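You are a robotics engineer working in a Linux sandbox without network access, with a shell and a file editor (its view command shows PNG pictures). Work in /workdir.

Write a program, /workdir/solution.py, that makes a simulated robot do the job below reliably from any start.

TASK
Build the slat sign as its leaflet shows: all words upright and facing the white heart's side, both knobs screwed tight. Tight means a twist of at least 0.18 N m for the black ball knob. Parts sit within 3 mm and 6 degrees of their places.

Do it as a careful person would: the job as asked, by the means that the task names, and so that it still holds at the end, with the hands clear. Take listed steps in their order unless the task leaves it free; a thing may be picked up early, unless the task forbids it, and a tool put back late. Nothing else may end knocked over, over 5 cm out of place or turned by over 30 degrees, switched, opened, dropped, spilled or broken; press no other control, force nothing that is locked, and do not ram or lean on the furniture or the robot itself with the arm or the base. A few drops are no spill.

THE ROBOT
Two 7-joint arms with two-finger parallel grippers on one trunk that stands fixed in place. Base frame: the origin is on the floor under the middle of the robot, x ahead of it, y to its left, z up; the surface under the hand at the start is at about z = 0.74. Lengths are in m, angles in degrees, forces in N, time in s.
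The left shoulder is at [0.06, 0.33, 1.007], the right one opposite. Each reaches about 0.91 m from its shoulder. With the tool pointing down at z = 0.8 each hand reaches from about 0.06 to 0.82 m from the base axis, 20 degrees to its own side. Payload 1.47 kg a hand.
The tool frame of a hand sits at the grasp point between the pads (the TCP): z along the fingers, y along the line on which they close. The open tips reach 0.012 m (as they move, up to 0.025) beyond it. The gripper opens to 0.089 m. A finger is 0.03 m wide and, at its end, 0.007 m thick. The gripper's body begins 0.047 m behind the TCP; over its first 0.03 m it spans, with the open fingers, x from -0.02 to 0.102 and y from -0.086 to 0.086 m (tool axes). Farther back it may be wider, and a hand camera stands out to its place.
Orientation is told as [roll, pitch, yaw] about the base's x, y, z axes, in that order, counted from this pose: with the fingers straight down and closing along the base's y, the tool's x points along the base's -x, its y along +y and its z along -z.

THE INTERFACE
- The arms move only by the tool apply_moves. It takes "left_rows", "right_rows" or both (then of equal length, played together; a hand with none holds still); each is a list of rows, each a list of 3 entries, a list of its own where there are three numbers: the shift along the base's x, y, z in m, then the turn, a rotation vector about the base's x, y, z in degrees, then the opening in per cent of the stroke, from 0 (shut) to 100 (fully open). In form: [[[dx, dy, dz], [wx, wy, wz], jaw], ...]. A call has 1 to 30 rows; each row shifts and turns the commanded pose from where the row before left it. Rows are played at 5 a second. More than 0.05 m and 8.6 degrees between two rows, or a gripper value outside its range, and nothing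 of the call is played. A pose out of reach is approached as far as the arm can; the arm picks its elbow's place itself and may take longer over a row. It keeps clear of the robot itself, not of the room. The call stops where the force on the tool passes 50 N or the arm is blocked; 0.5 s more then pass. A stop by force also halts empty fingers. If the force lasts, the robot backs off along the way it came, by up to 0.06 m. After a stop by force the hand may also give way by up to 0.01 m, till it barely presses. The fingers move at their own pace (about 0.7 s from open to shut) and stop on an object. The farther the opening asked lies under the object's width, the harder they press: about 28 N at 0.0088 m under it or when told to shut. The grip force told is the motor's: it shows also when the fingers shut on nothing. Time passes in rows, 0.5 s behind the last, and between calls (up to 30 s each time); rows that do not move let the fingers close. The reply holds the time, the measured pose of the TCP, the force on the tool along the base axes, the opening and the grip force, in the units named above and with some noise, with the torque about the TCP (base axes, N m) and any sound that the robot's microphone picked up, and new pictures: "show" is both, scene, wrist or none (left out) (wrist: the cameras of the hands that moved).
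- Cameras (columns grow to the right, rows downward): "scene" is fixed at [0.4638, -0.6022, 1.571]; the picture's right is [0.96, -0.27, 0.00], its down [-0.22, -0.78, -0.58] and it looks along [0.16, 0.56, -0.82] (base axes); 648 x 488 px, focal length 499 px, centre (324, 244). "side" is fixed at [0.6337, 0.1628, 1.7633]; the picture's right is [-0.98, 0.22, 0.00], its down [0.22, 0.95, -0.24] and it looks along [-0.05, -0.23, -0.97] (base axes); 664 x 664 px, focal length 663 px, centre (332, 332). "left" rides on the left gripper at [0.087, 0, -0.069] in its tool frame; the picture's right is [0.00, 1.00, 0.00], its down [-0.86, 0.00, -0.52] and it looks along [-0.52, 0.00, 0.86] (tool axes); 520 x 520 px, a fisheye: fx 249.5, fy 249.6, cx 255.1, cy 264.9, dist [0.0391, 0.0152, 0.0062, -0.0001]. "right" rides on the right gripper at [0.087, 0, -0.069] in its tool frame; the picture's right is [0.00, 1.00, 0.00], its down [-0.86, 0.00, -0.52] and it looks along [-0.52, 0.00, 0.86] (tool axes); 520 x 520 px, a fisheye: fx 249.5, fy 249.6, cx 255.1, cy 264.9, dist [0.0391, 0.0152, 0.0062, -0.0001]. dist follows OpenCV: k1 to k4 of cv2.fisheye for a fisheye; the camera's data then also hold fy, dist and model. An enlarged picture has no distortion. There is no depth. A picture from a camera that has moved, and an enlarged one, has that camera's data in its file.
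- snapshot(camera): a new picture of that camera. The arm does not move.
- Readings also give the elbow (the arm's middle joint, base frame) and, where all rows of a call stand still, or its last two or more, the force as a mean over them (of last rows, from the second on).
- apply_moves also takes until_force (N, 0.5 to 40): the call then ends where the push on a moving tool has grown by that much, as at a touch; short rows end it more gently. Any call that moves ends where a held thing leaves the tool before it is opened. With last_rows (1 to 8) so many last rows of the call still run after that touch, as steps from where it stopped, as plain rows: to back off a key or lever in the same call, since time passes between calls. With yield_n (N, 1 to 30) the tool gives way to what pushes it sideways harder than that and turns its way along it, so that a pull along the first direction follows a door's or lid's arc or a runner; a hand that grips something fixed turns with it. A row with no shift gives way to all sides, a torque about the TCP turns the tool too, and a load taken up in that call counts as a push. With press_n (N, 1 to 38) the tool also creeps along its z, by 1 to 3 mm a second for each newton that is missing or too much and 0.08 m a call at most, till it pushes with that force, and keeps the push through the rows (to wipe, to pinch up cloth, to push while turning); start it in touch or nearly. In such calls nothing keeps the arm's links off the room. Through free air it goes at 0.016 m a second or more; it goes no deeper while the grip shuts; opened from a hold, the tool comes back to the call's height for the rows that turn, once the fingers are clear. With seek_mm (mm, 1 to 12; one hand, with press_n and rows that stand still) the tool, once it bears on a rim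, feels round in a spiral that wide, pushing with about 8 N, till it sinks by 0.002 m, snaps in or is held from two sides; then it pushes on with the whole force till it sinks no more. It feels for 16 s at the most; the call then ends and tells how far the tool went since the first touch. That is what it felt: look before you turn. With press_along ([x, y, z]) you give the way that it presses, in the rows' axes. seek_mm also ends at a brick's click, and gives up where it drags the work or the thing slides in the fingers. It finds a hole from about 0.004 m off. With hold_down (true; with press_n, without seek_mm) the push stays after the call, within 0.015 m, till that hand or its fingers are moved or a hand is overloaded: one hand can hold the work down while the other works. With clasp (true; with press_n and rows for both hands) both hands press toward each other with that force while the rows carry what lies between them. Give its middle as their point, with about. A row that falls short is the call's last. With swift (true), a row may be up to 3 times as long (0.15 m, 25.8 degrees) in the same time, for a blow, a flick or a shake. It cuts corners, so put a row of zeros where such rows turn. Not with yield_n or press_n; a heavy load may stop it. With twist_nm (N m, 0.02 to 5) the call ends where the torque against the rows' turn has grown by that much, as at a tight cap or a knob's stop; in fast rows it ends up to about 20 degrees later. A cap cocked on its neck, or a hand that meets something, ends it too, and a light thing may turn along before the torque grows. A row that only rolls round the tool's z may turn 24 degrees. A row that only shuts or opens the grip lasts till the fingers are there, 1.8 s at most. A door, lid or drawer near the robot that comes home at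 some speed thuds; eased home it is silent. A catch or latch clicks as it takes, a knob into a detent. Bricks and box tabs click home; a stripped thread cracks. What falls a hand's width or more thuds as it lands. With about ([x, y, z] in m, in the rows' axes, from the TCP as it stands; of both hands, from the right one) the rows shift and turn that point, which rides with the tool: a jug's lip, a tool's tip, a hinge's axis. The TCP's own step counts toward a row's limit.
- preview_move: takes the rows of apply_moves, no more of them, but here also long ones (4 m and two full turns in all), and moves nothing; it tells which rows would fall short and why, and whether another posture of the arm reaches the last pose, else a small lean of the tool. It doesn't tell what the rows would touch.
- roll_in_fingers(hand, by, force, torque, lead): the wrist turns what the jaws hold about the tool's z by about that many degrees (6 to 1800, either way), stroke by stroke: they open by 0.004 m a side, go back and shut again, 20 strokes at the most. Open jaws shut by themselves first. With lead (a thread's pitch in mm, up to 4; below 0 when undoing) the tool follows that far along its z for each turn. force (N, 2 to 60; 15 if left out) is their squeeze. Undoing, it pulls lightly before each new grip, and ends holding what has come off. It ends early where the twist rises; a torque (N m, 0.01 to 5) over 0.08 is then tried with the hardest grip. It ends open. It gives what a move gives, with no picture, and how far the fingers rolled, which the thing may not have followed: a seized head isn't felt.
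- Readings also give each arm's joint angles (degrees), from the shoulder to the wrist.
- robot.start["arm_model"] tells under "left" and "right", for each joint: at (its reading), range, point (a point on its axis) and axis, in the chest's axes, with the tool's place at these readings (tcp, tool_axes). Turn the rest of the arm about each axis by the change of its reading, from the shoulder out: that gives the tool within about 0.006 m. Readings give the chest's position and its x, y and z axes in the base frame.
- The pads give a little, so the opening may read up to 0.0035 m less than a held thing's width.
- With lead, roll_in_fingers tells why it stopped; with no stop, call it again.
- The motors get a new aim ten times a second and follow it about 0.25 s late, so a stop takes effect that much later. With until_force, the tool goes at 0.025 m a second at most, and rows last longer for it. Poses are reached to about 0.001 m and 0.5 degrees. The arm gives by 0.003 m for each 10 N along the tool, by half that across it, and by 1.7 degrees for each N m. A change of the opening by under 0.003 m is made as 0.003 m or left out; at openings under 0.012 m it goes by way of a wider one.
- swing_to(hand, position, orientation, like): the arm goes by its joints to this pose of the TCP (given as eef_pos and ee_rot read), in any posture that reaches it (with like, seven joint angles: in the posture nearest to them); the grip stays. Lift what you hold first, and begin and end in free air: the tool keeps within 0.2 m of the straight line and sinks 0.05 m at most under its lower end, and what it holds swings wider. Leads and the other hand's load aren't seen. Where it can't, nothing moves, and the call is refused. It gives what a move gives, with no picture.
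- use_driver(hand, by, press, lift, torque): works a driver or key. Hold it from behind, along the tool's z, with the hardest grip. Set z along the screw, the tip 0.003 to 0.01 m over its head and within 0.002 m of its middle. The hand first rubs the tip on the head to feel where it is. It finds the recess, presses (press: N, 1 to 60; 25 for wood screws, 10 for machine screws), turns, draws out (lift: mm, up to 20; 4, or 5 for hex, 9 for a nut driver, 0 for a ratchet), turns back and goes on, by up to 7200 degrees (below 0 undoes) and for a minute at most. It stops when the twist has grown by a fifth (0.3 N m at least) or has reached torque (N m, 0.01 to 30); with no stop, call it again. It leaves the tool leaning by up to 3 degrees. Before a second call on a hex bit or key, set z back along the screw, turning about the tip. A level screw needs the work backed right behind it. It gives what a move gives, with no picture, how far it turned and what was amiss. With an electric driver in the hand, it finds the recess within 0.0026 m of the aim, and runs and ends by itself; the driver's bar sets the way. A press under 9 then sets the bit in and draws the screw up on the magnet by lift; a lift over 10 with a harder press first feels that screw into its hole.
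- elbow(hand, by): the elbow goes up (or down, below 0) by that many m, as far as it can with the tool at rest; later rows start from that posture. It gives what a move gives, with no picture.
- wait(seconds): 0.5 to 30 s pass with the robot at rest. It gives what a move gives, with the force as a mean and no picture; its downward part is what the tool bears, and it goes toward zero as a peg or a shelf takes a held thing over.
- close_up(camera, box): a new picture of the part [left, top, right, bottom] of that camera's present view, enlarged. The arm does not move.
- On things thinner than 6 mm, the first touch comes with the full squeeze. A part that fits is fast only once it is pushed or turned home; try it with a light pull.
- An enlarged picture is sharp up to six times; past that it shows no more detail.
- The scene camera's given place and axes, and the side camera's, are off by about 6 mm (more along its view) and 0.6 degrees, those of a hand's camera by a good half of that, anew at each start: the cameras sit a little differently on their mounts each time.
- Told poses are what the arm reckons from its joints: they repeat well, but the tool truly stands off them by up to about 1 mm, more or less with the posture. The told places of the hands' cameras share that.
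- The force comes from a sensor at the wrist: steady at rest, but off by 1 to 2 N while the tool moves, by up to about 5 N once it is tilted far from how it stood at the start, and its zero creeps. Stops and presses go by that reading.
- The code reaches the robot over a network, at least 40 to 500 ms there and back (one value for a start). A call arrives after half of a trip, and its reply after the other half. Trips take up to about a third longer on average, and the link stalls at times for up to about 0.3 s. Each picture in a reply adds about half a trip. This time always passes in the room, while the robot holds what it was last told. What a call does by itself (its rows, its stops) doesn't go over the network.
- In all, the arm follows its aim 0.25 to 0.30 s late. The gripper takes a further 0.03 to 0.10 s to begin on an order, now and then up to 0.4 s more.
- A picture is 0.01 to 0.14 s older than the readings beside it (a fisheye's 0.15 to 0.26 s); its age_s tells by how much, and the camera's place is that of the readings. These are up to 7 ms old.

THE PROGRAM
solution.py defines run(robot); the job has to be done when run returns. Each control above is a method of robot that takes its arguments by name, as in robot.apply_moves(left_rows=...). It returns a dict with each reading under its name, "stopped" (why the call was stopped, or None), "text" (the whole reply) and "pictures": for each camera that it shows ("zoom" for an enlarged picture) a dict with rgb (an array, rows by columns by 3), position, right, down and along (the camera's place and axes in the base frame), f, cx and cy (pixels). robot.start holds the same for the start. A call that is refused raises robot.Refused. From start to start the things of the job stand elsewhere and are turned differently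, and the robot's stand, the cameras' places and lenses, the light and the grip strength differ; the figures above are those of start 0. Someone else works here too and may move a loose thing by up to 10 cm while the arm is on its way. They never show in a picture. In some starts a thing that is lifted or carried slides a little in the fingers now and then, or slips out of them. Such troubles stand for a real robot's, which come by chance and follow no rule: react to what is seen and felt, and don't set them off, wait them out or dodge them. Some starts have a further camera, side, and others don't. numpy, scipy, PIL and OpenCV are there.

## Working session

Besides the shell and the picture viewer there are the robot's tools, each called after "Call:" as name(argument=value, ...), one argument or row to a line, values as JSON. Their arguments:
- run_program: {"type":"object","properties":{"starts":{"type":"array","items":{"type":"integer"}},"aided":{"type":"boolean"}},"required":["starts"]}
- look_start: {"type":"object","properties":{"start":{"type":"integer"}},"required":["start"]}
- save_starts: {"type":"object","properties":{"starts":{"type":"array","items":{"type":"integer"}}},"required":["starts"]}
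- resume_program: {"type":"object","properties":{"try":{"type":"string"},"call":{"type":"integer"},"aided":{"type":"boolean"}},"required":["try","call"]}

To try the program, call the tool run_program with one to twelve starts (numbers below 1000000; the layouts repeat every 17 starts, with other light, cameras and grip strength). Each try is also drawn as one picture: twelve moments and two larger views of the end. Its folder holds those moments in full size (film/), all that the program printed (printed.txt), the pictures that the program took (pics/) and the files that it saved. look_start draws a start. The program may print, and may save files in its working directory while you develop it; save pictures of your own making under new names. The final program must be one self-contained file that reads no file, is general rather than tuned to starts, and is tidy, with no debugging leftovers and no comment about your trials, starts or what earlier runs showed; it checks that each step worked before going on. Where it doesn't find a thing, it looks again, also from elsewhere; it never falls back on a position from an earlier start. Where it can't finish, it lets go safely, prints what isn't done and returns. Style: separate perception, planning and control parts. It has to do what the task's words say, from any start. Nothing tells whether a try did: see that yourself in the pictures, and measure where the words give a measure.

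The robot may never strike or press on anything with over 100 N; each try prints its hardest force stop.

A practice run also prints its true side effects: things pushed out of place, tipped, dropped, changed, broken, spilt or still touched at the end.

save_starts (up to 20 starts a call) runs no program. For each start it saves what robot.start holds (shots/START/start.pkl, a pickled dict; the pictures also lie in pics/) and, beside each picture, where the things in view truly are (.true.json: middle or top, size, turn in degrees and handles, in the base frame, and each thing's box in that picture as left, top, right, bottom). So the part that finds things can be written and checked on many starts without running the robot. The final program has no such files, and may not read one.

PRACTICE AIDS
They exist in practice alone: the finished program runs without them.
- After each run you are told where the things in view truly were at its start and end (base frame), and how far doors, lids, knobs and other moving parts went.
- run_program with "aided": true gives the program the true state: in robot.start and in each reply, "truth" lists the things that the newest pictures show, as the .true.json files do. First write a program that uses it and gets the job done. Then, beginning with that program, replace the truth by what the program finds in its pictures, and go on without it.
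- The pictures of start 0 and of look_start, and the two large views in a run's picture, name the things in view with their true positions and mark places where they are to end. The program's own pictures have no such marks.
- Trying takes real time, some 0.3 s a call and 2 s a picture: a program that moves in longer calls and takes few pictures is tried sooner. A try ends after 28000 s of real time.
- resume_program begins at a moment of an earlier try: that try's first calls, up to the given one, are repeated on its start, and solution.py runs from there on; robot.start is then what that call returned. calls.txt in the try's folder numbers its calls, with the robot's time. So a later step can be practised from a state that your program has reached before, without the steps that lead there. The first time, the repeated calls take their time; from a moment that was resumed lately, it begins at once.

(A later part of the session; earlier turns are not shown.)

Call:
run_program(
  starts=[158,162,163,165,167,168,169,170,171,172,174,175],
)

```text
start 158: the program ran to its end; ended at 1524 s after 562 calls; force stops 0; side effects: none; picture: runs/043_start158/film.png
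truly, at the start (base frame, m): sign foot middle [0.502, -0.068, 0.771], turned 110.0 degrees; grooved post middle [0.554, -0.343, 0.826], turned -167.0 degrees; grooved post middle [0.437, -0.339, 0.826], turned -23.0 degrees; brown slat middle [0.539, 0.171, 0.765], turned 83.0 degrees; green slat middle [0.261, 0.231, 0.765], turned 68.0 degrees; white slat middle [0.372, 0.258, 0.765], turned 87.0 degrees; black slat middle [0.429, 0.166, 0.765], turned -91.0 degrees; top rail middle [0.293, -0.267, 0.756], turned -89.0 degrees; black ball knob middle [0.219, -0.306, 0.754], turned 90.0 degrees; black ball knob middle [0.56, -0.256, 0.764], turned 125.0 degrees; blue project board middle [0.411, -0.079, 0.749], turned -91.0 degrees; slat sign leaflet middle [0.719, -0.057, 0.873], turned -86.0 degrees
truly, at the end (base frame, m): sign foot middle [0.502, -0.069, 0.771], turned 110.0 degrees; grooved post middle [0.469, 0.02, 0.848], turned -73.0 degrees; grooved post middle [0.535, -0.158, 0.848], turned 107.0 degrees; brown slat middle [0.502, -0.069, 0.787], turned 111.0 degrees; green slat middle [0.502, -0.068, 0.819], turned 111.0 degrees; white slat middle [0.502, -0.068, 0.851], turned 111.0 degrees; black slat middle [0.502, -0.069, 0.883], turned 111.0 degrees; top rail middle [0.503, -0.068, 0.907], turned -70.0 degrees; black ball knob middle [0.535, -0.158, 0.929], turned 104.0 degrees; black ball knob middle [0.469, 0.02, 0.929], turned 119.0 degrees; tea towel middle [0.558, 0.493, 0.757], its own corners [[0.684, 0.495, 0.742], [0.588, 0.503, 0.741], [0.435, 0.425, 0.741], [0.507, 0.535, 0.755]], 19% lying open

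start 162: the program ran to its end; ended at 1470 s after 468 calls; force stops 0; side effects: none; picture: runs/043_start162/film.png
truly, at the start (base frame, m): sign foot middle [0.544, 0.001, 0.771], turned 108.0 degrees; grooved post middle [0.624, -0.286, 0.826], turned -141.0 degrees; grooved post middle [0.564, -0.348, 0.826], turned 13.0 degrees; brown slat middle [0.424, 0.228, 0.765], turned -89.0 degrees; green slat middle [0.556, 0.327, 0.765], turned 119.0 degrees; white slat middle [0.341, 0.267, 0.765], turned -46.0 degrees; black slat middle [0.329, 0.084, 0.765], turned -42.0 degrees; top rail middle [0.359, -0.208, 0.756], turned -87.0 degrees; black ball knob middle [0.562, -0.274, 0.764], turned 28.0 degrees; black ball knob middle [0.579, -0.188, 0.764], turned -70.0 degrees; blue project board middle [0.472, -0.017, 0.749], turned -89.0 degrees; slat sign leaflet middle [0.798, 0.052, 0.873], turned -96.0 degrees
truly, at the end (base frame, m): sign foot middle [0.544, 0.001, 0.771], turned 107.0 degrees; grooved post middle [0.516, 0.092, 0.848], turned -76.0 degrees; grooved post middle [0.572, -0.09, 0.848], turned 104.0 degrees; brown slat middle [0.544, 0.001, 0.787], turned 107.0 degrees; green slat middle [0.544, 0.001, 0.819], turned 107.0 degrees; white slat middle [0.544, 0.001, 0.851], turned 108.0 degrees; black slat middle [0.544, 0.001, 0.883], turned 108.0 degrees; top rail middle [0.544, 0.0, 0.907], turned -73.0 degrees; black ball knob middle [0.516, 0.092, 0.929], turned -153.0 degrees; black ball knob middle [0.572, -0.09, 0.929], turned -72.0 degrees; tea towel middle [0.608, 0.543, 0.757], its own corners [[0.734, 0.545, 0.742], [0.638, 0.553, 0.741], [0.485, 0.475, 0.741], [0.557, 0.585, 0.755]], 19% lying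 open

start 163: the program ran to its end; ended at 1543 s after 649 calls; force stops 0; side effects: none; picture: runs/043_start163/film.png
truly, at the start (base frame, m): sign foot middle [0.56, -0.004, 0.771], turned 77.0 degrees; grooved post middle [0.556, -0.237, 0.826], turned 101.0 degrees; grooved post middle [0.409, -0.481, 0.756], turned -108.0 degrees; brown slat middle [0.397, 0.256, 0.765], turned 113.0 degrees; green slat middle [0.572, 0.256, 0.765], turned 107.0 degrees; white slat middle [0.325, 0.055, 0.765], turned -140.0 degrees; black slat middle [0.48, 0.225, 0.765], turned -90.0 degrees; top rail middle [0.35, -0.21, 0.756], turned -88.0 degrees; black ball knob middle [0.492, -0.348, 0.764], turned -87.0 degrees; black ball knob middle [0.573, -0.3, 0.764], turned -125.0 degrees; blue project board middle [0.465, -0.02, 0.749], turned -90.0 degrees; slat sign leaflet middle [0.772, -0.094, 0.873], turned -96.0 degrees
truly, at the end (base frame, m): sign foot middle [0.561, -0.005, 0.771], turned 76.0 degrees; grooved post middle [0.538, -0.097, 0.848], turned 73.0 degrees; grooved post middle [0.584, 0.087, 0.848], turned -107.0 degrees; brown slat middle [0.561, -0.005, 0.787], turned 76.0 degrees; green slat middle [0.561, -0.005, 0.819], turned 76.0 degrees; white slat middle [0.561, -0.005, 0.851], turned 76.0 degrees; black slat middle [0.561, -0.005, 0.883], turned 76.0 degrees; top rail middle [0.561, -0.005, 0.907], turned -104.0 degrees; black ball knob middle [0.584, 0.087, 0.929], turned 52.0 degrees; black ball knob middle [0.538, -0.097, 0.929], turned 20.0 degrees; tea towel middle [0.608, 0.543, 0.757], its own corners [[0.734, 0.545, 0.742], [0.639, 0.553, 0.741], [0.485, 0.475, 0.741], [0.557, 0.584, 0.755]], 19%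 lying open

start 165: the program ran to its end; ended at 1212 s after 452 calls; force stops 0; side effects: none; picture: runs/043_start165/film.png
truly, at the start (base frame, m): sign foot middle [0.42, 0.034, 0.771], turned -3.0 degrees; grooved post middle [0.537, -0.329, 0.826], turned -157.0 degrees; grooved post middle [0.53, -0.232, 0.826], turned -99.0 degrees; brown slat middle [0.348, 0.183, 0.765], turned 94.0 degrees; green slat middle [0.48, 0.14, 0.765], turned 165.0 degrees; white slat middle [0.397, 0.278, 0.765], turned 92.0 degrees; black slat middle [0.549, 0.277, 0.765], turned -107.0 degrees; top rail middle [0.288, -0.178, 0.756], turned -90.0 degrees; black ball knob middle [0.372, -0.275, 0.764], turned -156.0 degrees; black ball knob middle [0.551, -0.164, 0.764], turned 159.0 degrees; blue project board middle [0.41, 0.007, 0.749], turned -92.0 degrees; slat sign leaflet middle [0.731, 0.114, 0.873], turned -83.0 degrees
truly, at the end (base frame, m): sign foot middle [0.42, 0.034, 0.771], turned -3.0 degrees; grooved post middle [0.515, 0.028, 0.848], turned 174.0 degrees; grooved post middle [0.325, 0.039, 0.848], turned -7.0 degrees; brown slat middle [0.42, 0.034, 0.787], turned -3.0 degrees; green slat middle [0.42, 0.034, 0.819], turned -3.0 degrees; white slat middle [0.42, 0.034, 0.851], turned -3.0 degrees; black slat middle [0.42, 0.034, 0.883], turned -3.0 degrees; top rail middle [0.421, 0.034, 0.907], turned -3.0 degrees; black ball knob middle [0.515, 0.028, 0.929], turned -83.0 degrees; black ball knob middle [0.325, 0.039, 0.929], turned 44.0 degrees; tea towel middle [0.558, 0.593, 0.757], its own corners [[0.684, 0.595, 0.742], [0.589, 0.603, 0.741], [0.435, 0.525, 0.741], [0.507, 0.634, 0.755]], 19% lying open

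start 167: the program ran to its end; ended at 1221 s after 459 calls; force stops 0; side effects: none; picture: runs/043_start167/film.png
truly, at the start (base frame, m): sign foot middle [0.371, 0.094, 0.771], turned -8.0 degrees; grooved post middle [0.36, -0.142, 0.826], turned 35.0 degrees; grooved post middle [0.447, -0.276, 0.826], turned -103.0 degrees; brown slat middle [0.34, 0.355, 0.765], turned -75.0 degrees; green slat middle [0.438, 0.209, 0.765], turned -170.0 degrees; white slat middle [0.263, 0.258, 0.765], turned -110.0 degrees; black slat middle [0.563, 0.18, 0.765], turned 95.0 degrees; top rail middle [0.291, -0.137, 0.756], turned -88.0 degrees; black ball knob middle [0.565, -0.136, 0.764], turned -166.0 degrees; black ball knob middle [0.516, -0.191, 0.764], turned 40.0 degrees; slat sign leaflet middle [0.733, 0.172, 0.873], turned -81.0 degrees; blue project board middle [0.407, 0.052, 0.749], turned -90.0 degrees
truly, at the end (base frame, m): sign foot middle [0.369, 0.093, 0.771], turned -9.0 degrees; grooved post middle [0.275, 0.108, 0.848], turned -12.0 degrees; grooved post middle [0.462, 0.079, 0.848], turned 168.0 degrees; brown slat middle [0.369, 0.093, 0.787], turned -8.0 degrees; green slat middle [0.369, 0.093, 0.819], turned -8.0 degrees; white slat middle [0.369, 0.093, 0.851], turned -8.0 degrees; black slat middle [0.369, 0.093, 0.883], turned -8.0 degrees; top rail middle [0.369, 0.093, 0.907], turned -8.0 degrees; black ball knob middle [0.462, 0.079, 0.929], turned 71.0 degrees; black ball knob middle [0.275, 0.108, 0.929], turned -78.0 degrees; tea towel middle [0.558, 0.643, 0.757], its own corners [[0.684, 0.645, 0.742], [0.588, 0.653, 0.741], [0.434, 0.575, 0.741], [0.507, 0.685, 0.755]], 19% lying open

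start 168: the program ran to its end; ended at 1507 s after 599 calls; force stops 0; side effects: none; picture: runs/043_start168/film.png
truly, at the start (base frame, m): sign foot middle [0.608, -0.1, 0.771], turned 92.0 degrees; grooved post middle [0.596, -0.429, 0.826], turned 124.0 degrees; grooved post middle [0.601, -0.318, 0.826], turned -169.0 degrees; brown slat middle [0.623, 0.17, 0.765], turned 42.0 degrees; green slat middle [0.54, 0.125, 0.765], turned -90.0 degrees; white slat middle [0.343, -0.023, 0.765], turned 122.0 degrees; black slat middle [0.459, 0.195, 0.765], turned -85.0 degrees; top rail middle [0.35, -0.31, 0.756], turned -88.0 degrees; black ball knob middle [0.284, -0.259, 0.76], turned 116.0 degrees; black ball knob middle [0.473, -0.456, 0.764], turned 114.0 degrees; blue project board middle [0.465, -0.12, 0.749], turned -90.0 degrees
truly, at the end (base frame, m): sign foot middle [0.527, -0.106, 0.771], turned 74.0 degrees; grooved post middle [0.553, -0.015, 0.848], turned -109.0 degrees; grooved post middle [0.5, -0.197, 0.848], turned 70.0 degrees; brown slat middle [0.527, -0.106, 0.787], turned 74.0 degrees; green slat middle [0.527, -0.106, 0.819], turned 74.0 degrees; white slat middle [0.527, -0.105, 0.851], turned 74.0 degrees; black slat middle [0.527, -0.105, 0.883], turned 74.0 degrees; top rail middle [0.528, -0.106, 0.907], turned 74.0 degrees; black ball knob middle [0.553, -0.015, 0.929], turned 22.0 degrees; black ball knob middle [0.5, -0.197, 0.929], turned 78.0 degrees; tea towel middle [0.608, 0.443, 0.757], its own corners [[0.734, 0.445, 0.742], [0.638, 0.453, 0.741], [0.485, 0.375, 0.741], [0.557, 0.485, 0.755]], 19% lying open

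start 169: the program ran to its end; ended at 1292 s after 459 calls; force stops 0; side effects: none; picture: runs/043_start169/film.png
truly, at the start (base frame, m): sign foot middle [0.387, -0.107, 0.771], turned 88.0 degrees; grooved post middle [0.534, -0.323, 0.826], turned 2.0 degrees; grooved post middle [0.467, -0.277, 0.826], turned 179.0 degrees; brown slat middle [0.577, 0.06, 0.765], turned 88.0 degrees; green slat middle [0.263, 0.131, 0.765], turned 86.0 degrees; white slat middle [0.302, 0.118, 0.765], turned -89.0 degrees; black slat middle [0.422, 0.121, 0.765], turned -89.0 degrees; top rail middle [0.303, -0.317, 0.756], turned -87.0 degrees; black ball knob middle [0.445, -0.447, 0.764], turned -112.0 degrees; black ball knob middle [0.367, -0.326, 0.764], turned -124.0 degrees; slat sign leaflet middle [0.745, -0.133, 0.873], turned -86.0 degrees; blue project board middle [0.413, -0.125, 0.749], turned -89.0 degrees
truly, at the end (base frame, m): sign foot middle [0.386, -0.107, 0.771], turned 88.0 degrees; grooved post middle [0.382, -0.201, 0.848], turned 85.0 degrees; grooved post middle [0.39, -0.012, 0.848], turned -96.0 degrees; brown slat middle [0.386, -0.106, 0.787], turned 88.0 degrees; green slat middle [0.386, -0.106, 0.819], turned 88.0 degrees; white slat middle [0.386, -0.107, 0.851], turned 88.0 degrees; black slat middle [0.386, -0.107, 0.883], turned 88.0 degrees; top rail middle [0.386, -0.107, 0.907], turned 88.0 degrees; black ball knob middle [0.39, -0.012, 0.929], turned 43.0 degrees; black ball knob middle [0.382, -0.201, 0.929], turned 33.0 degrees; tea towel middle [0.558, 0.443, 0.757], its own corners [[0.684, 0.445, 0.742], [0.588, 0.453, 0.741], [0.435, 0.375, 0.741], [0.507, 0.485, 0.755]], 19% lying open

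start 170: the program ran to its end; ended at 1426 s after 458 calls; force stops 0; side effects: none; picture: runs/043_start170/film.png
truly, at the start (base frame, m): sign foot middle [0.592, -0.068, 0.771], turned 116.0 degrees; grooved post middle [0.632, -0.393, 0.826], turned 75.0 degrees; grooved post middle [0.637, -0.231, 0.826], turned 180.0 degrees; brown slat middle [0.491, 0.257, 0.765], turned 85.0 degrees; green slat middle [0.575, 0.178, 0.765], turned -89.0 degrees; white slat middle [0.405, 0.007, 0.765], turned -144.0 degrees; black slat middle [0.647, 0.179, 0.765], turned 76.0 degrees; top rail middle [0.39, -0.259, 0.756], turned -87.0 degrees; black ball knob middle [0.457, -0.268, 0.764], turned -111.0 degrees; black ball knob middle [0.525, -0.341, 0.764], turned -110.0 degrees; blue project board middle [0.503, -0.068, 0.749], turned -89.0 degrees
truly, at the end (base frame, m): sign foot middle [0.593, -0.069, 0.771], turned 114.0 degrees; grooved post middle [0.631, -0.155, 0.848], turned 111.0 degrees; grooved post middle [0.554, 0.018, 0.848], turned -69.0 degrees; brown slat middle [0.593, -0.068, 0.787], turned 114.0 degrees; green slat middle [0.593, -0.069, 0.819], turned 114.0 degrees; white slat middle [0.593, -0.069, 0.851], turned 114.0 degrees; black slat middle [0.593, -0.069, 0.883], turned 114.0 degrees; top rail middle [0.592, -0.069, 0.907], turned -66.0 degrees; black ball knob middle [0.631, -0.155, 0.929], turned -16.0 degrees; black ball knob middle [0.554, 0.018, 0.929], turned -17.0 degrees

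start 171: the program ran to its end; ended at 1407 s after 528 calls; force stops 0; side effects: none; picture: runs/043_start171/film.png
truly, at the start (base frame, m): sign foot middle [0.435, -0.07, 0.771], turned -90.0 degrees; grooved post middle [0.519, -0.341, 0.826], turned -89.0 degrees; grooved post middle [0.469, -0.368, 0.826], turned -118.0 degrees; brown slat middle [0.264, 0.215, 0.765], turned -107.0 degrees; green slat middle [0.584, 0.094, 0.765], turned -100.0 degrees; white slat middle [0.331, 0.114, 0.765], turned 92.0 degrees; black slat middle [0.43, 0.175, 0.765], turned -90.0 degrees; top rail middle [0.3, -0.26, 0.756], turned -88.0 degrees; black ball knob middle [0.404, -0.232, 0.764], turned -151.0 degrees; black ball knob middle [0.467, -0.313, 0.764], turned 170.0 degrees; blue project board middle [0.415, -0.07, 0.749], turned -90.0 degrees; slat sign leaflet middle [0.75, -0.099, 0.873], turned -80.0 degrees
truly, at the end (base frame, m): sign foot middle [0.434, -0.068, 0.771], turned -91.0 degrees; grooved post middle [0.435, 0.027, 0.848], turned -94.0 degrees; grooved post middle [0.432, -0.163, 0.848], turned 87.0 degrees; brown slat middle [0.434, -0.068, 0.787], turned -91.0 degrees; green slat middle [0.433, -0.069, 0.819], turned -90.0 degrees; white slat middle [0.433, -0.069, 0.851], turned -91.0 degrees; black slat middle [0.433, -0.069, 0.883], turned -91.0 degrees; top rail middle [0.433, -0.069, 0.907], turned -90.0 degrees; black ball knob middle [0.435, 0.027, 0.929], turned -24.0 degrees; black ball knob middle [0.432, -0.163, 0.929], turned -125.0 degrees; tea towel middle [0.558, 0.493, 0.757], its own corners [[0.684, 0.495, 0.742], [0.589, 0.503, 0.741], [0.435, 0.425, 0.741], [0.507, 0.534, 0.755]], 19%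 lying open

start 172: the program ran to its end; ended at 1422 s after 471 calls; force stops 0; side effects: none; picture: runs/043_start172/film.png
truly, at the start (base frame, m): sign foot middle [0.486, -0.129, 0.771], turned -55.0 degrees; grooved post middle [0.373, -0.293, 0.826], turned -130.0 degrees; grooved post middle [0.498, -0.304, 0.826], turned 67.0 degrees; brown slat middle [0.364, 0.118, 0.765], turned -89.0 degrees; green slat middle [0.452, 0.184, 0.765], turned 120.0 degrees; white slat middle [0.268, 0.189, 0.765], turned -101.0 degrees; black slat middle [0.553, 0.125, 0.765], turned -100.0 degrees; top rail middle [0.302, -0.318, 0.756], turned -87.0 degrees; black ball knob middle [0.567, -0.323, 0.764], turned -84.0 degrees; black ball knob middle [0.489, -0.385, 0.764], turned -22.0 degrees; blue project board middle [0.414, -0.126, 0.749], turned -89.0 degrees; slat sign leaflet middle [0.739, -0.002, 0.873], turned -92.0 degrees
truly, at the end (base frame, m): sign foot middle [0.486, -0.129, 0.771], turned -55.0 degrees; grooved post middle [0.54, -0.207, 0.848], turned 122.0 degrees; grooved post middle [0.431, -0.051, 0.848], turned -58.0 degrees; brown slat middle [0.486, -0.129, 0.787], turned -54.0 degrees; green slat middle [0.486, -0.129, 0.819], turned -54.0 degrees; white slat middle [0.486, -0.129, 0.851], turned -54.0 degrees; black slat middle [0.486, -0.129, 0.883], turned -54.0 degrees; top rail middle [0.486, -0.128, 0.907], turned 125.0 degrees; black ball knob middle [0.431, -0.051, 0.929], turned 104.0 degrees; black ball knob middle [0.54, -0.207, 0.929], turned -98.0 degrees; tea towel middle [0.558, 0.493, 0.757], its own corners [[0.684, 0.495, 0.742], [0.588, 0.503, 0.741], [0.435, 0.425, 0.741], [0.507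, 0.535, 0.755]], 19% lying open

start 174: the program ran to its end; ended at 1457 s after 540 calls; force stops 0; side effects: none; picture: runs/043_start174/film.png
truly, at the start (base frame, m): sign foot middle [0.505, -0.093, 0.771], turned 9.0 degrees; grooved post middle [0.637, -0.331, 0.826], turned -116.0 degrees; grooved post middle [0.524, -0.548, 0.753], turned 177.0 degrees; brown slat middle [0.471, 0.141, 0.765], turned -91.0 degrees; green slat middle [0.655, -0.028, 0.765], turned 87.0 degrees; white slat middle [0.392, 0.207, 0.765], turned -116.0 degrees; black slat middle [0.533, 0.094, 0.765], turned -99.0 degrees; top rail middle [0.395, -0.292, 0.756], turned -89.0 degrees; black ball knob middle [0.534, -0.408, 0.764], turned -97.0 degrees; black ball knob middle [0.331, -0.067, 0.76], turned -152.0 degrees; blue project board middle [0.513, -0.104, 0.749], turned -91.0 degrees
truly, at the end (base frame, m): sign foot middle [0.504, -0.092, 0.771], turned 8.0 degrees; grooved post middle [0.598, -0.078, 0.848], turned -175.0 degrees; grooved post middle [0.41, -0.106, 0.848], turned 5.0 degrees; brown slat middle [0.505, -0.092, 0.787], turned 9.0 degrees; green slat middle [0.504, -0.092, 0.819], turned 9.0 degrees; white slat middle [0.504, -0.092, 0.851], turned 9.0 degrees; black slat middle [0.504, -0.092, 0.883], turned 9.0 degrees; top rail middle [0.504, -0.092, 0.907], turned 9.0 degrees; black ball knob middle [0.598, -0.078, 0.929], turned -24.0 degrees; black ball knob middle [0.41, -0.106, 0.929], turned 13.0 degrees

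start 175: the program ran to its end; ended at 1525 s after 553 calls; force stops 0; side effects: none; picture: runs/043_start175/film.png
truly, at the start (base frame, m): sign foot middle [0.502, -0.068, 0.771], turned 110.0 degrees; grooved post middle [0.554, -0.343, 0.826], turned -167.0 degrees; grooved post middle [0.437, -0.339, 0.826], turned -23.0 degrees; brown slat middle [0.539, 0.171, 0.765], turned 83.0 degrees; green slat middle [0.261, 0.231, 0.765], turned 68.0 degrees; white slat middle [0.372, 0.258, 0.765], turned 87.0 degrees; black slat middle [0.429, 0.166, 0.765], turned -91.0 degrees; top rail middle [0.293, -0.267, 0.756], turned -89.0 degrees; black ball knob middle [0.219, -0.306, 0.754], turned 90.0 degrees; black ball knob middle [0.56, -0.256, 0.764], turned 125.0 degrees; blue project board middle [0.411, -0.079, 0.749], turned -91.0 degrees; slat sign leaflet middle [0.719, -0.057, 0.873], turned -86.0 degrees; tea towel middle [0.558, 0.493, 0.757], its own corners [[0.684, 0.495, 0.742], [0.588, 0.503, 0.741], [0.435, 0.425, 0.741], [0.507, 0.535, 0.755]], 19% lying open
truly, at the end (base frame, m): sign foot middle [0.502, -0.068, 0.771], turned 110.0 degrees; grooved post middle [0.469, 0.021, 0.848], turned -73.0 degrees; grooved post middle [0.534, -0.157, 0.848], turned 107.0 degrees; brown slat middle [0.502, -0.068, 0.787], turned 110.0 degrees; green slat middle [0.502, -0.068, 0.819], turned 110.0 degrees; white slat middle [0.502, -0.068, 0.851], turned 110.0 degrees; black slat middle [0.502, -0.068, 0.883], turned 110.0 degrees; top rail middle [0.501, -0.069, 0.907], turned -70.0 degrees; black ball knob middle [0.469, 0.021, 0.929], turned -71.0 degrees; black ball knob middle [0.534, -0.157, 0.929], turned -145.0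 degrees; tea towel middle [0.558, 0.493, 0.757], its own corners [[0.684, 0.495, 0.742], [0.588, 0.503, 0.741], [0.435, 0.425, 0.741], [0.507, 0.535, 0.755]], 19% lying open
```

```bash
cd /workdir; python3 s.py '043*' | cut -c1-230 | grep -v "^word\|^   via"; cat t33.py | head -30
```

```text
##### 043_start158
foot@48 firstpost@91 14.6 secondpos@161 14.8 brownslat@229 14.9    seated brown slat 10.1 7.4 0.86
greenslat@347 15.4 whiteslat@438 14.7 blackslat@523 14.9 rail@600  refit #313 rail [ 287.9 -257.3 755.5] y90.5 T0.0 ch 10.2mm 0.7deg o0.25 d0.23 f0.00 
Setback: the rail isn't where it was.
rail@685 21.0 firstknob@768 -1.6 3.5 secondkno@1086    via second knob left [-1.  0.  0.] [ 0.33 -0.02]
-1.2 3.6 The sign is built and both knobs are tight.
##### 043_start162
foot@54 firstpost@99 15.7 secondpos@180 15.4 brownslat@256 15.2 greenslat@337 14.9 whiteslat@422 15.2 blackslat@514 14.7 rail@605 21.5 firstknob@688 -0.6 4.5 secondkno@1065 -0.5 4.3 The sign is built and both knobs are tight.
##### 043_start163
foot@40 firstpost@81 4.0 14.1 secondpos@148    via second post right [0. 0. 1.] [ 0.44 -0.05]
14.5 brownslat@259    #173 t290 apply l  [396.8 256.3 814.  STOP stopped in row 1 (left hand): the held thing left the tool; the commanded pose is now the measured one 
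Setback: the left hand didn't get there: stopped in row 1 (left hand): the held thing left the tool; the commanded pose is now the measured one.
brownslat@337 14.9 greenslat@435    #269 t474 apply l  [ 571.3  256.6 101 STOP stopped in row 12 (left hand): the held thing left the tool; the commanded pose is now the measured one heard: thud
Setback: the left hand didn't get there: stopped in row 12 (left hand): the held thing left the tool; the commanded pose is now the measured one.
greenslat@520 15.0 whiteslat@611 15.7 blackslat@681 14.8 rail@750    #446 t793 apply l  [ 350.1 -210.3  91 STOP stopped in row 7 (left hand): the held thing left the tool; the commanded pose is now the measured one heard: thud
Setback: the left hand didn't get there: stopped in row 7 (left hand): the held thing left the tool; the commanded pose is now the measured one.
rail@842 20.8 firstknob@919 -1.3 3.8 secondkno@1244 -1.0 4.1 The sign is built and both knobs are tight.
##### 043_start165
foot@41 firstpost@85 15.1 secondpos@152 14.7 brownslat@212 14.9 greenslat@284 15.5 whiteslat@365 15.7 blackslat@442 14.6 rail@514  held #311 rail [424.9 112.5 992.3] y176.8 T0.4 ch 0.6mm 0.3deg o0.61 d0.74 f0.98 
 held #314 rail [420.2 33.3 957.3] y176.8 T0.1 ch 0.1mm 0.1deg o0.58 d0.68 f0.98 
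21.0 firstknob@588 -0.5 4.4 secondkno@904 -1.3 3.8 The sign is built and both knobs are tight.
##### 043_start167
foot@41 firstpost@90 14.5 secondpos@158 13.6 brownslat@230 15.0 greenslat@300 14.3 whiteslat@380 14.5 blackslat@462 15.1 rail@530 20.8 firstknob@596 -1.4 3.8 secondkno@910 -1.2 3.9 The sign is built and both knobs are tight.
##### 043_start168
foot@42 firstpost@122 15.2 secondpos@187 3.9 14.6 brownslat@262 15.2    seated brown slat -2.1 0.0 0.83
greenslat@342 15.5 whiteslat@432 14.8 blackslat@506 14.7 rail@585 20.9 firstknob@653    via first knob left [0. 0. 1.] [ 0.41 -0.06]
 refit #398 first knob [410.5 -54.4 762.1] y-0.0 T0.0 ch 5.4mm 0.0deg o0.25 d0.22 f0.00 
Setback: the first knob isn't where it was.
firstknob@789 -0.5 4.6  refit #498 foot [ 543.7 -115. 768.8] y91.1 T0.0 ch 15.7mm 1.3deg o0.50 d0.37 f0.52 
Setback: the foot isn't where it was.
firstknob@1185 secondkno@1202 -0.9 4.4 The sign is built and both knobs are tight.
##### 043_start169
foot@48 firstpost@90 14.6 secondpos@160 3.1 15.3 brownslat@237 word matches [0.25 0.01 0.58 0.03]
15.4 greenslat@314 15.4 whiteslat@405 15.0 blackslat@492 15.5 rail@576 20.1 firstknob@658 -0.4 4.7 secondkno@977 -0.7 4.6 The sign is built and both knobs are tight.
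##### 043_start170
foot@59 firstpost@105 15.1 secondpos@182 15.2 brownslat@262 15.2 greenslat@348 15.3 whiteslat@437 15.4 blackslat@526 15.4 rail@609 21.1 firstknob@689 -0.5 4.2 secondkno@1058 -0.6 4.2 The sign is built and both knobs are tight.
##### 043_start171
foot@51 firstpost@92 15.6 secondpos@161 14.7 brownslat@230  held #152 brown slat [435.4 -69.3 941.2] y-90.1 T0.2 ch 0.1mm 0.1deg o0.58 d0.60 f1.00 
15.2 greenslat@315 15.1 whiteslat@401 15.4 blackslat@480 14.9 rail@559 Setback: the fingers didn't get hold of the rail.
rail@650 21.2 firstknob@725 -0.9 4.4 secondkno@1029    via second knob right [0. 0. 1.] [ 0.28 -0.01]
-1.1 3.6 The sign is built and both knobs are tight.
##### 043_start172
foot@52 firstpost@96 15.3 secondpos@168 14.8 brownslat@242 15.0 greenslat@322 15.0 whiteslat@412 15.3 blackslat@500 15.2 rail@582 5.4 -1.9 20.5 firstknob@689 -0.4 4.9 secondkno@1050 -1.0 4.1 The sign is built and both knobs are ti
##### 043_start174
foot@53 firstpost@99    via first post right [0. 0. 1.] [ 0.57 -0.22]
14.6 secondpos@215 14.8 brownslat@286 15.1 greenslat@365 14.7 whiteslat@442 14.9 blackslat@526    #293 t570 swing l  [ 530.5   86.6 102 STOP stopped (left hand): the held thing left the tool; the commanded pose is now the measured
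Setback: the left hand didn't get there: stopped (left hand): the held thing left the tool; the commanded pose is now the measured one.
blackslat@622 14.8 rail@710 21.4  refit #409 second post [599.2 -77.7 847.1] y-170.9 T0.1 ch 0.7mm 0.2deg o0.58 d0.70 f1.00 
firstknob@781 -0.3 4.9 secondkno@1122 -0.3 4.6 The sign is built and both knobs are tight.
##### 043_start175
foot@52 firstpost@96 14.9 secondpos@167 14.3 brownslat@240 15.3 greenslat@325 15.1 whiteslat@417 14.7 blackslat@501 15.5 rail@582 Setback: the fingers met something on their way to the rail.
rail@674 21.1 firstknob@758 -0.0 5.2 secondkno@1082    via second knob left [-1.  0.  0.] [ 0.33 -0.02]
-0.0 4.7 The sign is built and both knobs are tight.
import re,sys,glob
for a in sys.argv[1:]:
  for d in sorted(glob.glob(f'/workdir/runs/{a}'),key=lambda s:int(s.split('start')[-1])):
    out='';g=''
    for l in open(d+'/out.txt'):
        if l.startswith('      grip'): g=l.split()[-1]
        m=re.search(r"roll_ \w \{'by': (\d+), 'force': \d+, 'torque': ([\d.]+).*rolled: ([\d.]+) strokes: (\d+)",l)
        if m:
            if m[1]=='40': out+=f'\n  g{g}: '
            if m[1]=='720' and 'STOP' not in l or m[1]=='40' and 'STOP' not in l: out+='. '; continue
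            out+=f"{m[2][2:]}{'*' if 'STOP' in l else '-'}{float(m[3]):.0f} "
    print(d.split('/')[-1],'\n'.join(out.split('\n')[:4]))
```

```bash
cd /workdir && python3 t33.py '043*' '042*'; grep -n "== first knob" runs/043_start168/out.txt; awk '/== first knob/{n++} n==2' runs/043_start168/out.txt | sed -n 30,80p | cut -c1-250
```

```text
043_start158 
  g28.0: . . . 15*674 25*1 25*1 25*1 25*10 25*1 
  g27.6: . . . 15*652 25*16 25*1 25*1 25*0 25*1 
043_start162 
  g19.6: . . . 15*676 25-30 25-30 25-30 22*2 22*17 22*17 22*17 22*17 
  g19.7: . . . 15*673 25-30 25-30 25*10 25-30 22*1 22-30 22*1 22*17 22-30 22*18 
043_start163 
  g27.8: . . . 15*661 25*11 25*18 25*19 25*18 25*16 
  g27.6: . . . 15*650 25*1 25*1 25*1 25*1 25*1 
043_start165 
  g28.1: . . . 15*671 25*11 25*10 25*18 25*1 25*11 
  g28.1: . . . 15*669 25*1 25*18 25*1 25*1 25*13 
043_start167 
  g28.4: . . . 15*672 25*1 25*1 25*1 25*1 25*6 
  g28.0: . . . 15*650 25*9 25*1 25*1 25*1 25*1 
043_start168 
  g23.0: . . . 15*670 25*10 25*10 25-30 25-30 25*1 25*10 25*10 
  g22.5: . . . 15*658 25*1 25*0 25*1 25*1 25*10 
043_start169 
  g27.9: . . . 15*673 25*11 25*18 25*1 25*10 25*16 
  g28.2: . . . 15*649 25*1 25*1 25*1 25*17 25*1 
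043_start170 
  g20.4: . . . 15*674 25*10 25*10 25-30 25-30 25*10 25-30 22*10 22*10 
  g19.7: . . . 15*675 25*17 25*17 25*1 25*18 25-30 25-30 25*16 
043_start171 
  g26.5: . . . 15*673 25*10 25*1 25*2 25*11 25*10 
  g26.6: . . . 15*650 25*1 25*1 25*1 25*1 25*1 
043_start172 
  g21.8: . . . 15*675 25*1 25-30 25*19 25-30 25*17 25*16 25*17 
  g22.3: . . . 15*675 25*17 25*1 25*18 25*17 25-30 25-30 25-30 22*1 
043_start174 
  g28.2: . . . 15*671 25*1 25*10 25-30 25*1 25*17 25*16 
  g27.6: . . . 15*681 25*1 25*1 25*0 25*1 25-30 25*1 
043_start175 
  g26.0: . . . 15*683 25*2 25*2 25*2 25*7 25*2 
  g26.5: . . . 15*677 25*1 25*1 25*1 25*17 25*1 
042_start115 
  g28.1: . . . 15*689 25*17 25*1 25*11 25-30 25*1 25*17 
  g27.3: . . . 15*676 25*10 25*1 25*1 25*1 25*17 
042_start132 
  g28.3: . . . 15*673 25*1 25*16 25*1 25*18 25*16 
  g27.5: . . . 15*675 25*17 25*1 25*1 25*1 25*1 
042_start166 
  g28.5: . . . 15*677 25*1 25*1 25*10 25*1 25*10 
  g27.6: . . . 15*674 25*17 25*1 25*1 25*0 25*1 
042_start173 
  g27.4: . . . 15*672 25*1 25*10 25*1 25*16 25*18 
  g27.9: . . . 15*659 25*1 25*1 25*1 25*1 25*1 
042_start183 
  g27.3: . . . 15*689 25*11 25*2 25*11 25*7 25*6 
  g28.2: . . . 15*676 25*1 25*1 25*17 25*1 25*1 
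042_start190 
  g26.7: . . . 15*671 25*1 25*10 25*1 25*18 25*1 
  g27.1: . . . 15*658 25*1 25*1 25*1 25*1 25*0 
042_start200 
  g26.2: . . . 15*671 25*18 25*1 25*14 25*9 25*10 
  g25.8: . . . 15*674 25*0 25*16 25*0 25*1 25*1 
042_start1084 
  g25.7: . . . 15*674 25*18 25-30 25-30 25-30 22-30 22*16 22-30 22*17 22-30 2*19 2*1 
  g25.1: . . . 15*677 25*18 25-30 25-30 25*1 25-30 22*1 22*2 22*1 
042_start1118 
  g27.4: . . . 15*671 25*9 25*1 25*1 25*10 25*1 
  g28.5: . . . 15*674 25*12 25*1 25*1 25*1 25*1 
437:== first knob t 653.7 real 917
515:== first knob t 789.9 real 1067
616:== first knob t 1185.8 real 1468
      evidence [0.76 0.76 0.76] 0.76
  held #459 first knob [473.8 -16.1 999.5] y2.3 T0.2 ch 0.3mm 0.0deg o0.85 d0.76 f1.00 
      in hand [-0.3 -0.   0. ][0. 0. 0.]
   #460 t840 swing l  [ 554.9  -13.1 1017.1] [0.0, 0.2, 92.2] F[0.1, 0.7, -0.8] M-0.01 w27.5  
   #461 t841 apply l  [554.3 -13.1 980.1] [0.0, 0.2, 92.3] F[0.0, 0.4, -0.8] M0.0 w27.5  
      evidence [0.76 0.77 0.77] 0.77
  held #462 first knob [553.8 -13.  962.8] y2.3 T0.1 ch 0.0mm 0.0deg o0.85 d0.76 f1.00 
      in hand [-0.  0.  0.][0. 0. 0.]
   #463 t844 apply l {'until_force': 6} [549.9 -13.5 960.1] [0.0, 0.2, 92.2] F[-0.1, 0.1, -0.7] M0.01 w27.5  
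      home [-0.5 -0.  -0. ]
   #464 t847 apply l {'until_force': 3.5} [549.7 -13.3 955.3] [0.0, 0.2, 92.3] F[0.3, 0.3, 0.1] M0.0 w27.5 STOP stopped in row 9 (left hand): the force on the tool changed by as much as was asked; the commanded pose now lies on the row's line, as far
   tap sunk -0.5
   #465 t848 apply l  [549.7 -13.2 960.4] [0.0, 0.2, 92.2] F[-0.4, 0.4, -0.9] M-0.01 w27.5  
   #466 t850 apply l {'until_force': 6} [554.1 -13.3 959.7] [0.0, 0.2, 92.3] F[-0.1, 0.2, -0.8] M-0.01 w27.5  
      home [ 0.3 -0.   0. ]
   #467 t853 apply l {'until_force': 3.5} [554.  -13.1 950.2] [0.1, 0.2, 92.3] F[-0.3, 0.5, 0.3] M0.0 w27.5 STOP stopped in row 12 (left hand): the force on the tool changed by as much as was asked; the commanded pose now lies on the row's line, as f
   tap sunk 4.6
   #468 t858 roll_ l {'by': 40, 'force': 20, 'torque': 0.15, 'lead': 1.0} [553.8 -13.2 950.1] [0.0, 0.1, 52.4] F[-0.3, 0.5, -0.7] M0.0 w41.5  fingers rolled: 40.0 strokes: 1
   #469 t860 apply l  [553.8 -13.2 950.1] [0.0, 0.1, 52.4] F[-0.3, 0.4, -0.6] M-0.01 w41.5  
   #470 t910 roll_ l {'by': 720, 'force': 20, 'torque': 0.15, 'lead': 1.0} [554.  -13.1 948. ] [0.6, 0.0, 52.4] F[-0.4, 0.6, -0.4] M0.0 w41.5  fingers rolled: 720.0 strokes: 5
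   #471 t911 apply l  [554.  -13.1 947.9] [-0.1, 0.2, 52.4] F[-0.3, 0.3, -0.6] M0.01 w41.5  
   #472 t960 roll_ l {'by': 720, 'force': 20, 'torque': 0.15, 'lead': 1.0} [554.4 -12.8 946.4] [0.5, 0.6, 52.2] F[-0.2, 0.5, -0.6] M0.01 w41.5  fingers rolled: 720.0 strokes: 5
   #473 t962 apply l  [553.9 -13.1 946.2] [-0.1, 0.3, 52.2] F[0.1, 0.5, -0.5] M0.0 w41.5  
   #474 t1018 roll_ l {'by': 720, 'force': 20, 'torque': 0.15, 'lead': 1.0} [553.4 -12.3 946.9] [0.1, -0.3, 131.2] F[0.0, 0.1, -0.5] M0.01 w42.0 STOP the twist at the wrist rose to the torque asked for fingers rolled: 670.0 strokes: 6
   #475 t1020 apply l  [554.2 -12.9 946.9] [0.1, 0.2, 131.2] F[0.0, 0.4, -0.5] M0.01 w42.0  
   #476 t1034 roll_ l {'by': 30, 'force': 60, 'torque': 0.25, 'lead': 1.0} [554.4 -12.5 947. ] [-0.1, 0.1, 118.1] F[0.0, 0.2, -0.5] M0.01 w42.0 STOP the twist at the wrist rose to the torque asked for fingers rolled: 10.0 strokes: 2
   #477 t1035 apply l  [554.4 -12.5 947. ] [-0.1, 0.1, 118.1] F[0.0, 0.2, -0.3] M0.01 w42.0  
   #478 t1049 roll_ l {'by': 30, 'force': 60, 'torque': 0.25, 'lead': 1.0} [554.4 -12.  947.5] [-0.4, 0.1, 90.1] F[-0.2, 0.4, -0.6] M0.0 w42.0 STOP the twist at the wrist rose to the torque asked for fingers rolled: 10.0 strokes: 2
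   #479 t1050 apply l  [553.7 -12.7 947.5] [0.3, 0.0, 90.1] F[-0.3, 0.4, -0.6] M0.01 w42.0  
   #480 t1065 roll_ l {'by': 30, 'force': 60, 'torque': 0.25, 'lead': 1.0} [554.1 -11.8 947.8] [-0.5, -0.4, 50.3] F[-0.3, 0.5, -0.3] M-0.01 w41.5  fingers rolled: 30.0 strokes: 2
   #481 t1067 apply l  [553.7 -13.6 947.6] [0.1, 0.0, 50.3] F[-0.1, 0.4, -0.4] M-0.01 w41.5  
   #482 t1073 roll_ l {'by': 30, 'force': 60, 'torque': 0.25, 'lead': 1.0} [554.  -14.  947.7] [0.1, 0.1, 20.3] F[0.0, 0.8, -0.6] M0.0 w42.0  fingers rolled: 30.0 strokes: 1
   #483 t1074 apply l  [553.3 -13.1 947.7] [0.1, 0.1, 20.3] F[-0.2, 0.6, -0.6] M0.0 w42.0  
   #484 t1087 roll_ l {'by': 30, 'force': 60, 'torque': 0.25, 'lead': 1.0} [553.5 -13.4 947.7] [0.1, 0.1, 8.2] F[0.0, 0.5, -0.3] M0.0 w42.0 STOP the twist at the wrist rose to the torque asked for fingers rolled: 1.0 strokes: 2
   #485 t1088 apply l  [553.5 -13.4 947.7] [0.1, 0.1, 8.2] F[0.1, 0.5, -0.2] M0.0 w42.0  
   #486 t1102 roll_ l {'by': 30, 'force': 60, 'torque': 0.25, 'lead': 1.0} [553.8 -13.4 947.8] [-0.1, 0.0, -14.6] F[0.1, 0.3, -0.6] M0.0 w42.0 STOP the twist at the wrist rose to the torque asked for fingers rolled: 10.0 strokes: 2
   #487 t1103 apply l  [553.8 -13.4 947.8] [-0.1, 0.0, -14.6] F[-0.1, 0.4, -0.4] M0.0 w42.0  
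   #488 t1124 roll_ l {'by': 30, 'force': 60, 'torque': 0.25, 'lead': 1.0} [553.1 -14.2 947.9] [0.0, 0.2, 29.0] F[-0.2, 0.4, -0.5] M0.0 w41.5 STOP the twist at the wrist rose to the torque asked for fingers rolled: 10.0 strokes: 2
   #489 t1126 apply l  [553.8 -13.6 947.9] [0.0, 0.2, 29.0] F[-0.1, 0.2, -0.3] M0.01 w41.5  
   #490 t1127 apply l  [553.8 -13.6 947.9] [0.0, 0.2, 29.0] F[-0.1, 0.3, -0.3] M0.01 w38.7  
   #491 t1128 apply l  [ 553.9  -13.6 1007.7] [0.0, 0.2, 28.9] F[-0.3, 0.7, -0.2] M-0.01 w38.7  
   #492 t1131 swing l  [ 299.3  499.8 1079.8] [0.2, 0.3, -179.9] F[-0.3, 0.5, 0.0] M0.01 w38.7  
   #493 t1135 swing r  [ 384.1  -27.4 1096.1] [-0.1, 0.3, 92.5] F[0.2, -0.8, 0.2] M0.0 w88.7  
   #494 t1136 apply r  [ 384.3  -27.8 1096. ] [0.0, 0.3, 92.5] F[0.4, -0.7, 0.4] M0.01 w88.7  
   #496 t1139 swing r  [ 641.6 -104.  1096.8] [-0.1, -0.2, -177.7] F[0.2, -0.6, -0.1] M0.0 w88.7  
   #497 t1141 apply r  [ 641.4 -103.9 1096.5] [0.0, -0.2, -177.7] F[0.0, -0.8, 0.4] M0.0 w88.7  
  refit #498 foot [ 543.7 -115.   768.8] y91.1 T0.0 ch 15.7mm 1.3deg o0.50 d0.37 f0.52 
Setback: the foot isn't where it was.
   #499 t1144 swing l  [ 380.6  380.  1039.9] [-0.1, 0.0, 10.0] F[-0.1, 0.3, -0.3] M0.0 w38.7  
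   #500 t1148 swing r  [ 360.5 -100.1 1040. ] [-0.1, -0.1, 5.2] F[0.2, -0.9, 0.2] M0.0 w88.7  
   #501 t1150 apply l  [ 380.2  380.3 1039.9] [-0.2, 0.0, 10.1] F[-0.3, 0.3, -0.5] M-0.01 w88.7  
```

```bash
cd /workdir; python3 - <<'EOF'
import re,glob
out=[]
for d in sorted(glob.glob('/workdir/runs/0[234]*/out.txt')):
    L=open(d).read().split('\n'); ys=[];on=False
    for l in L:
        if l.startswith('== first knob'): on=True
        m=re.search(r'(refit|found) #\d+ foot .* y(\S+) T.* o(\S+)',l)
        if on and m and float(m[3])>.7: ys.append(float(m[2]))
    if len(ys)>2: out.append((round((ys[-1]-ys[0]+180)%360-180,1),d.split('/')[-2]))
print(len(out),sorted(out)[:20])
EOF
```

```text
65 [(-23.8, '023_start134'), (-18.7, '043_start168'), (-4.0, '023_start123'), (-3.3, '021_start107'), (-1.4, '031_start1014'), (-1.4, '036_start1043'), (-1.4, '043_start170'), (-1.2, '036_start1084'), (-1.1, '042_start200'), (-1.0, '023_start135'), (-1.0, '043_start163'), (-1.0, '043_start171'), (-0.9, '023_start127'), (-0.9, '031_start1069'), (-0.9, '042_start132'), (-0.8, '023_start133'), (-0.8, '031_start1098'), (-0.8, '042_start115'), (-0.8, '043_start162'), (-0.7, '021_start106')]
```

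```bash
cd /workdir && python3 - <<'EOF'
import re,glob,collections
out=collections.defaultdict(list)
for d in sorted(glob.glob('/workdir/runs/0*/out.txt')):
    L=open(d).read().split('\n'); ys=[];on=False;g=''
    for l in L:
        if l.startswith('== first knob'): on=True
        if l.startswith('      grip'): g=l.split()[-1]
        m=re.search(r'(refit|found) #\d+ foot .* y(\S+) T.* o(\S+)',l)
        if on and m and float(m[3])>.7: ys.append(float(m[2]))
    n=int(d.split('/')[-2].split('start')[1])
    if len(ys)>2: out[n%17].append(f"{d.split('/')[-2][:3]}/{n}:{(ys[-1]-ys[0]+180)%360-180:.1f}(g{g[:2]})")
for k in sorted(out): print(k,' '.join(out[k][-9:]))
EOF
python3 t33.py '023_start134' '023_start123' '021_start107'; grep "foot" runs/023_start134/out.txt | tail -8 | cut -c1-120
```

```text
0 017/68:-0.7(g25) 021/102:0.0(g23) 031/1020:-0.5(g27) 043/170:-1.4(g19)
1 010/1:-0.8(g) 017/52:-0.2(g20) 021/103:-0.1(g27) 036/1106:0.0(g28) 043/171:-1.0(g26)
2 010/2:-0.1(g) 017/53:-0.3(g28) 017/70:-0.6(g28) 021/104:-0.1(g28) 031/1005:0.2(g28) 043/172:-0.2(g22)
3 013/3:0.1(g28) 017/54:0.6(g27) 023/122:0.7(g28) 036/1023:-0.3(g28) 036/1074:3.1(g27) 042/173:1.6(g27) 042/190:0.3(g27)
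4 013/4:-0.7(g20) 021/106:-0.7(g27) 023/123:-4.0(g20) 036/1041:0.5(g26) 043/174:-0.3(g27)
5 013/5:-0.6(g27) 021/107:-3.3(g20) 031/124:-0.5(g27) 036/1110:0.4(g28) 043/158:-0.3(g27) 043/175:-0.4(g26)
6 013/6:-0.4(g26) 017/57:-0.4(g27) 021/108:-0.2(g27) 023/125:-0.6(g21) 036/1043:-1.4(g27)
7 013/7:-0.6(g25) 021/109:-0.3(g22) 023/126:-0.2(g28) 036/1010:0.0(g27)
8 013/8:-0.9(g27) 017/59:-0.5(g23) 021/110:0.4(g28) 023/127:-0.9(g19) 036/1011:-0.6(g27)
9 013/9:0.0(g28) 021/111:-0.3(g27) 031/1029:-0.1(g28) 043/162:-0.8(g19)
10 013/10:-2.2(g24) 021/112:-0.7(g27) 031/1098:-0.8(g24) 043/163:-1.0(g27)
11 013/11:0.0(g27) 023/130:-0.4(g26) 031/1014:-1.4(g27)
12 010/12:-0.2(g) 017/63:-0.3(g28) 023/131:0.0(g27) 031/1015:0.1(g27) 031/1083:0.2(g28) 043/165:-0.3(g28)
13 036/1084:-1.2(g24) 036/1118:-0.4(g28) 042/1084:-0.4(g25) 042/1118:-0.3(g28) 042/115:-0.8(g27) 042/132:-0.9(g27) 042/166:2.4(g27) 042/183:-0.5(g28) 042/200:-1.1(g25)
14 017/65:-0.8(g24) 017/82:-0.5(g24) 023/133:-0.8(g27) 036/1102:-0.2(g27) 043/167:-0.4(g28)
15 013/15:2.2(g28) 023/134:-23.8(g26) 031/1052:4.5(g27) 031/1069:-0.9(g27) 043/168:-18.7(g22)
16 013/16:-0.7(g25) 023/135:-1.0(g28) 036/1019:0.0(g27) 043/169:-0.7(g28)
023_start134 
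  g26.7: . . . 15*671 25*10 25*16 25*16 25-30 25*10 25*11 
  g26.8: . . . 15*650 25*1 25*16 25*10 25*18 25*17 
023_start123 
  g20.8: . . . 15*679 25-30 25*18 25-30 25-30 25-30 22*1 22*10 22*10 22-30 22*10 
  g20.6: . . . 15*645 25-30 25*19 25-30 25*1 25*17 25-30 25*1 25*16 
021_start107 
  g20.7: . . . 15*683 25-30 25-30 25-30 25-30 25-30 25-30 25-30 25-30 21-30 21*17 21-30 21*17 21-30 21-30 
  g20.8: 15*2 15*2 25-30 25-30 25-30 25-30 25-30 25-30 25-30 25-30 21-30 21*1 21-30 21*2 21*17 21-30 
  g20.5: 15*1 15*1 25-30 25-30 25-30 25-30 25-30 25-30 25-30 25-30 21-30 21*19 21*16 21*11 21*11 21-30 
  found #394 foot [ 557.8 -108.1  770.2] y92.4 T0.0 ch 0.6mm 0.0deg o0.95 d0.66 f0.88 
  refit #437 foot [ 556.6 -109.4  769.3] y92.1 T0.0 ch 2.0mm 0.3deg o0.93 d0.75 f0.89 
  refit #486 foot [ 551.2 -109.3  776.2] y90.1 T0.0 ch 8.7mm 2.0deg o0.52 d0.40 f0.50 
Setback: the foot isn't where it was.
  found #518 foot [ 517.1 -101.   770. ] y68.8 T0.0 ch 40.4mm 23.3deg o0.92 d0.67 f0.88 
  refit #525 foot [ 517.5 -100.3  769.6] y68.9 T0.0 ch 1.0mm 0.0deg o0.95 d0.84 f0.97 
  refit #540 foot [ 517.4 -100.9  769.8] y69.0 T0.0 ch 0.7mm 0.1deg o0.96 d0.89 f0.91 
  refit #587 foot [ 517.5 -100.1  769.9] y68.6 T0.0 ch 0.8mm 0.3deg o0.96 d0.78 f0.98 
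```

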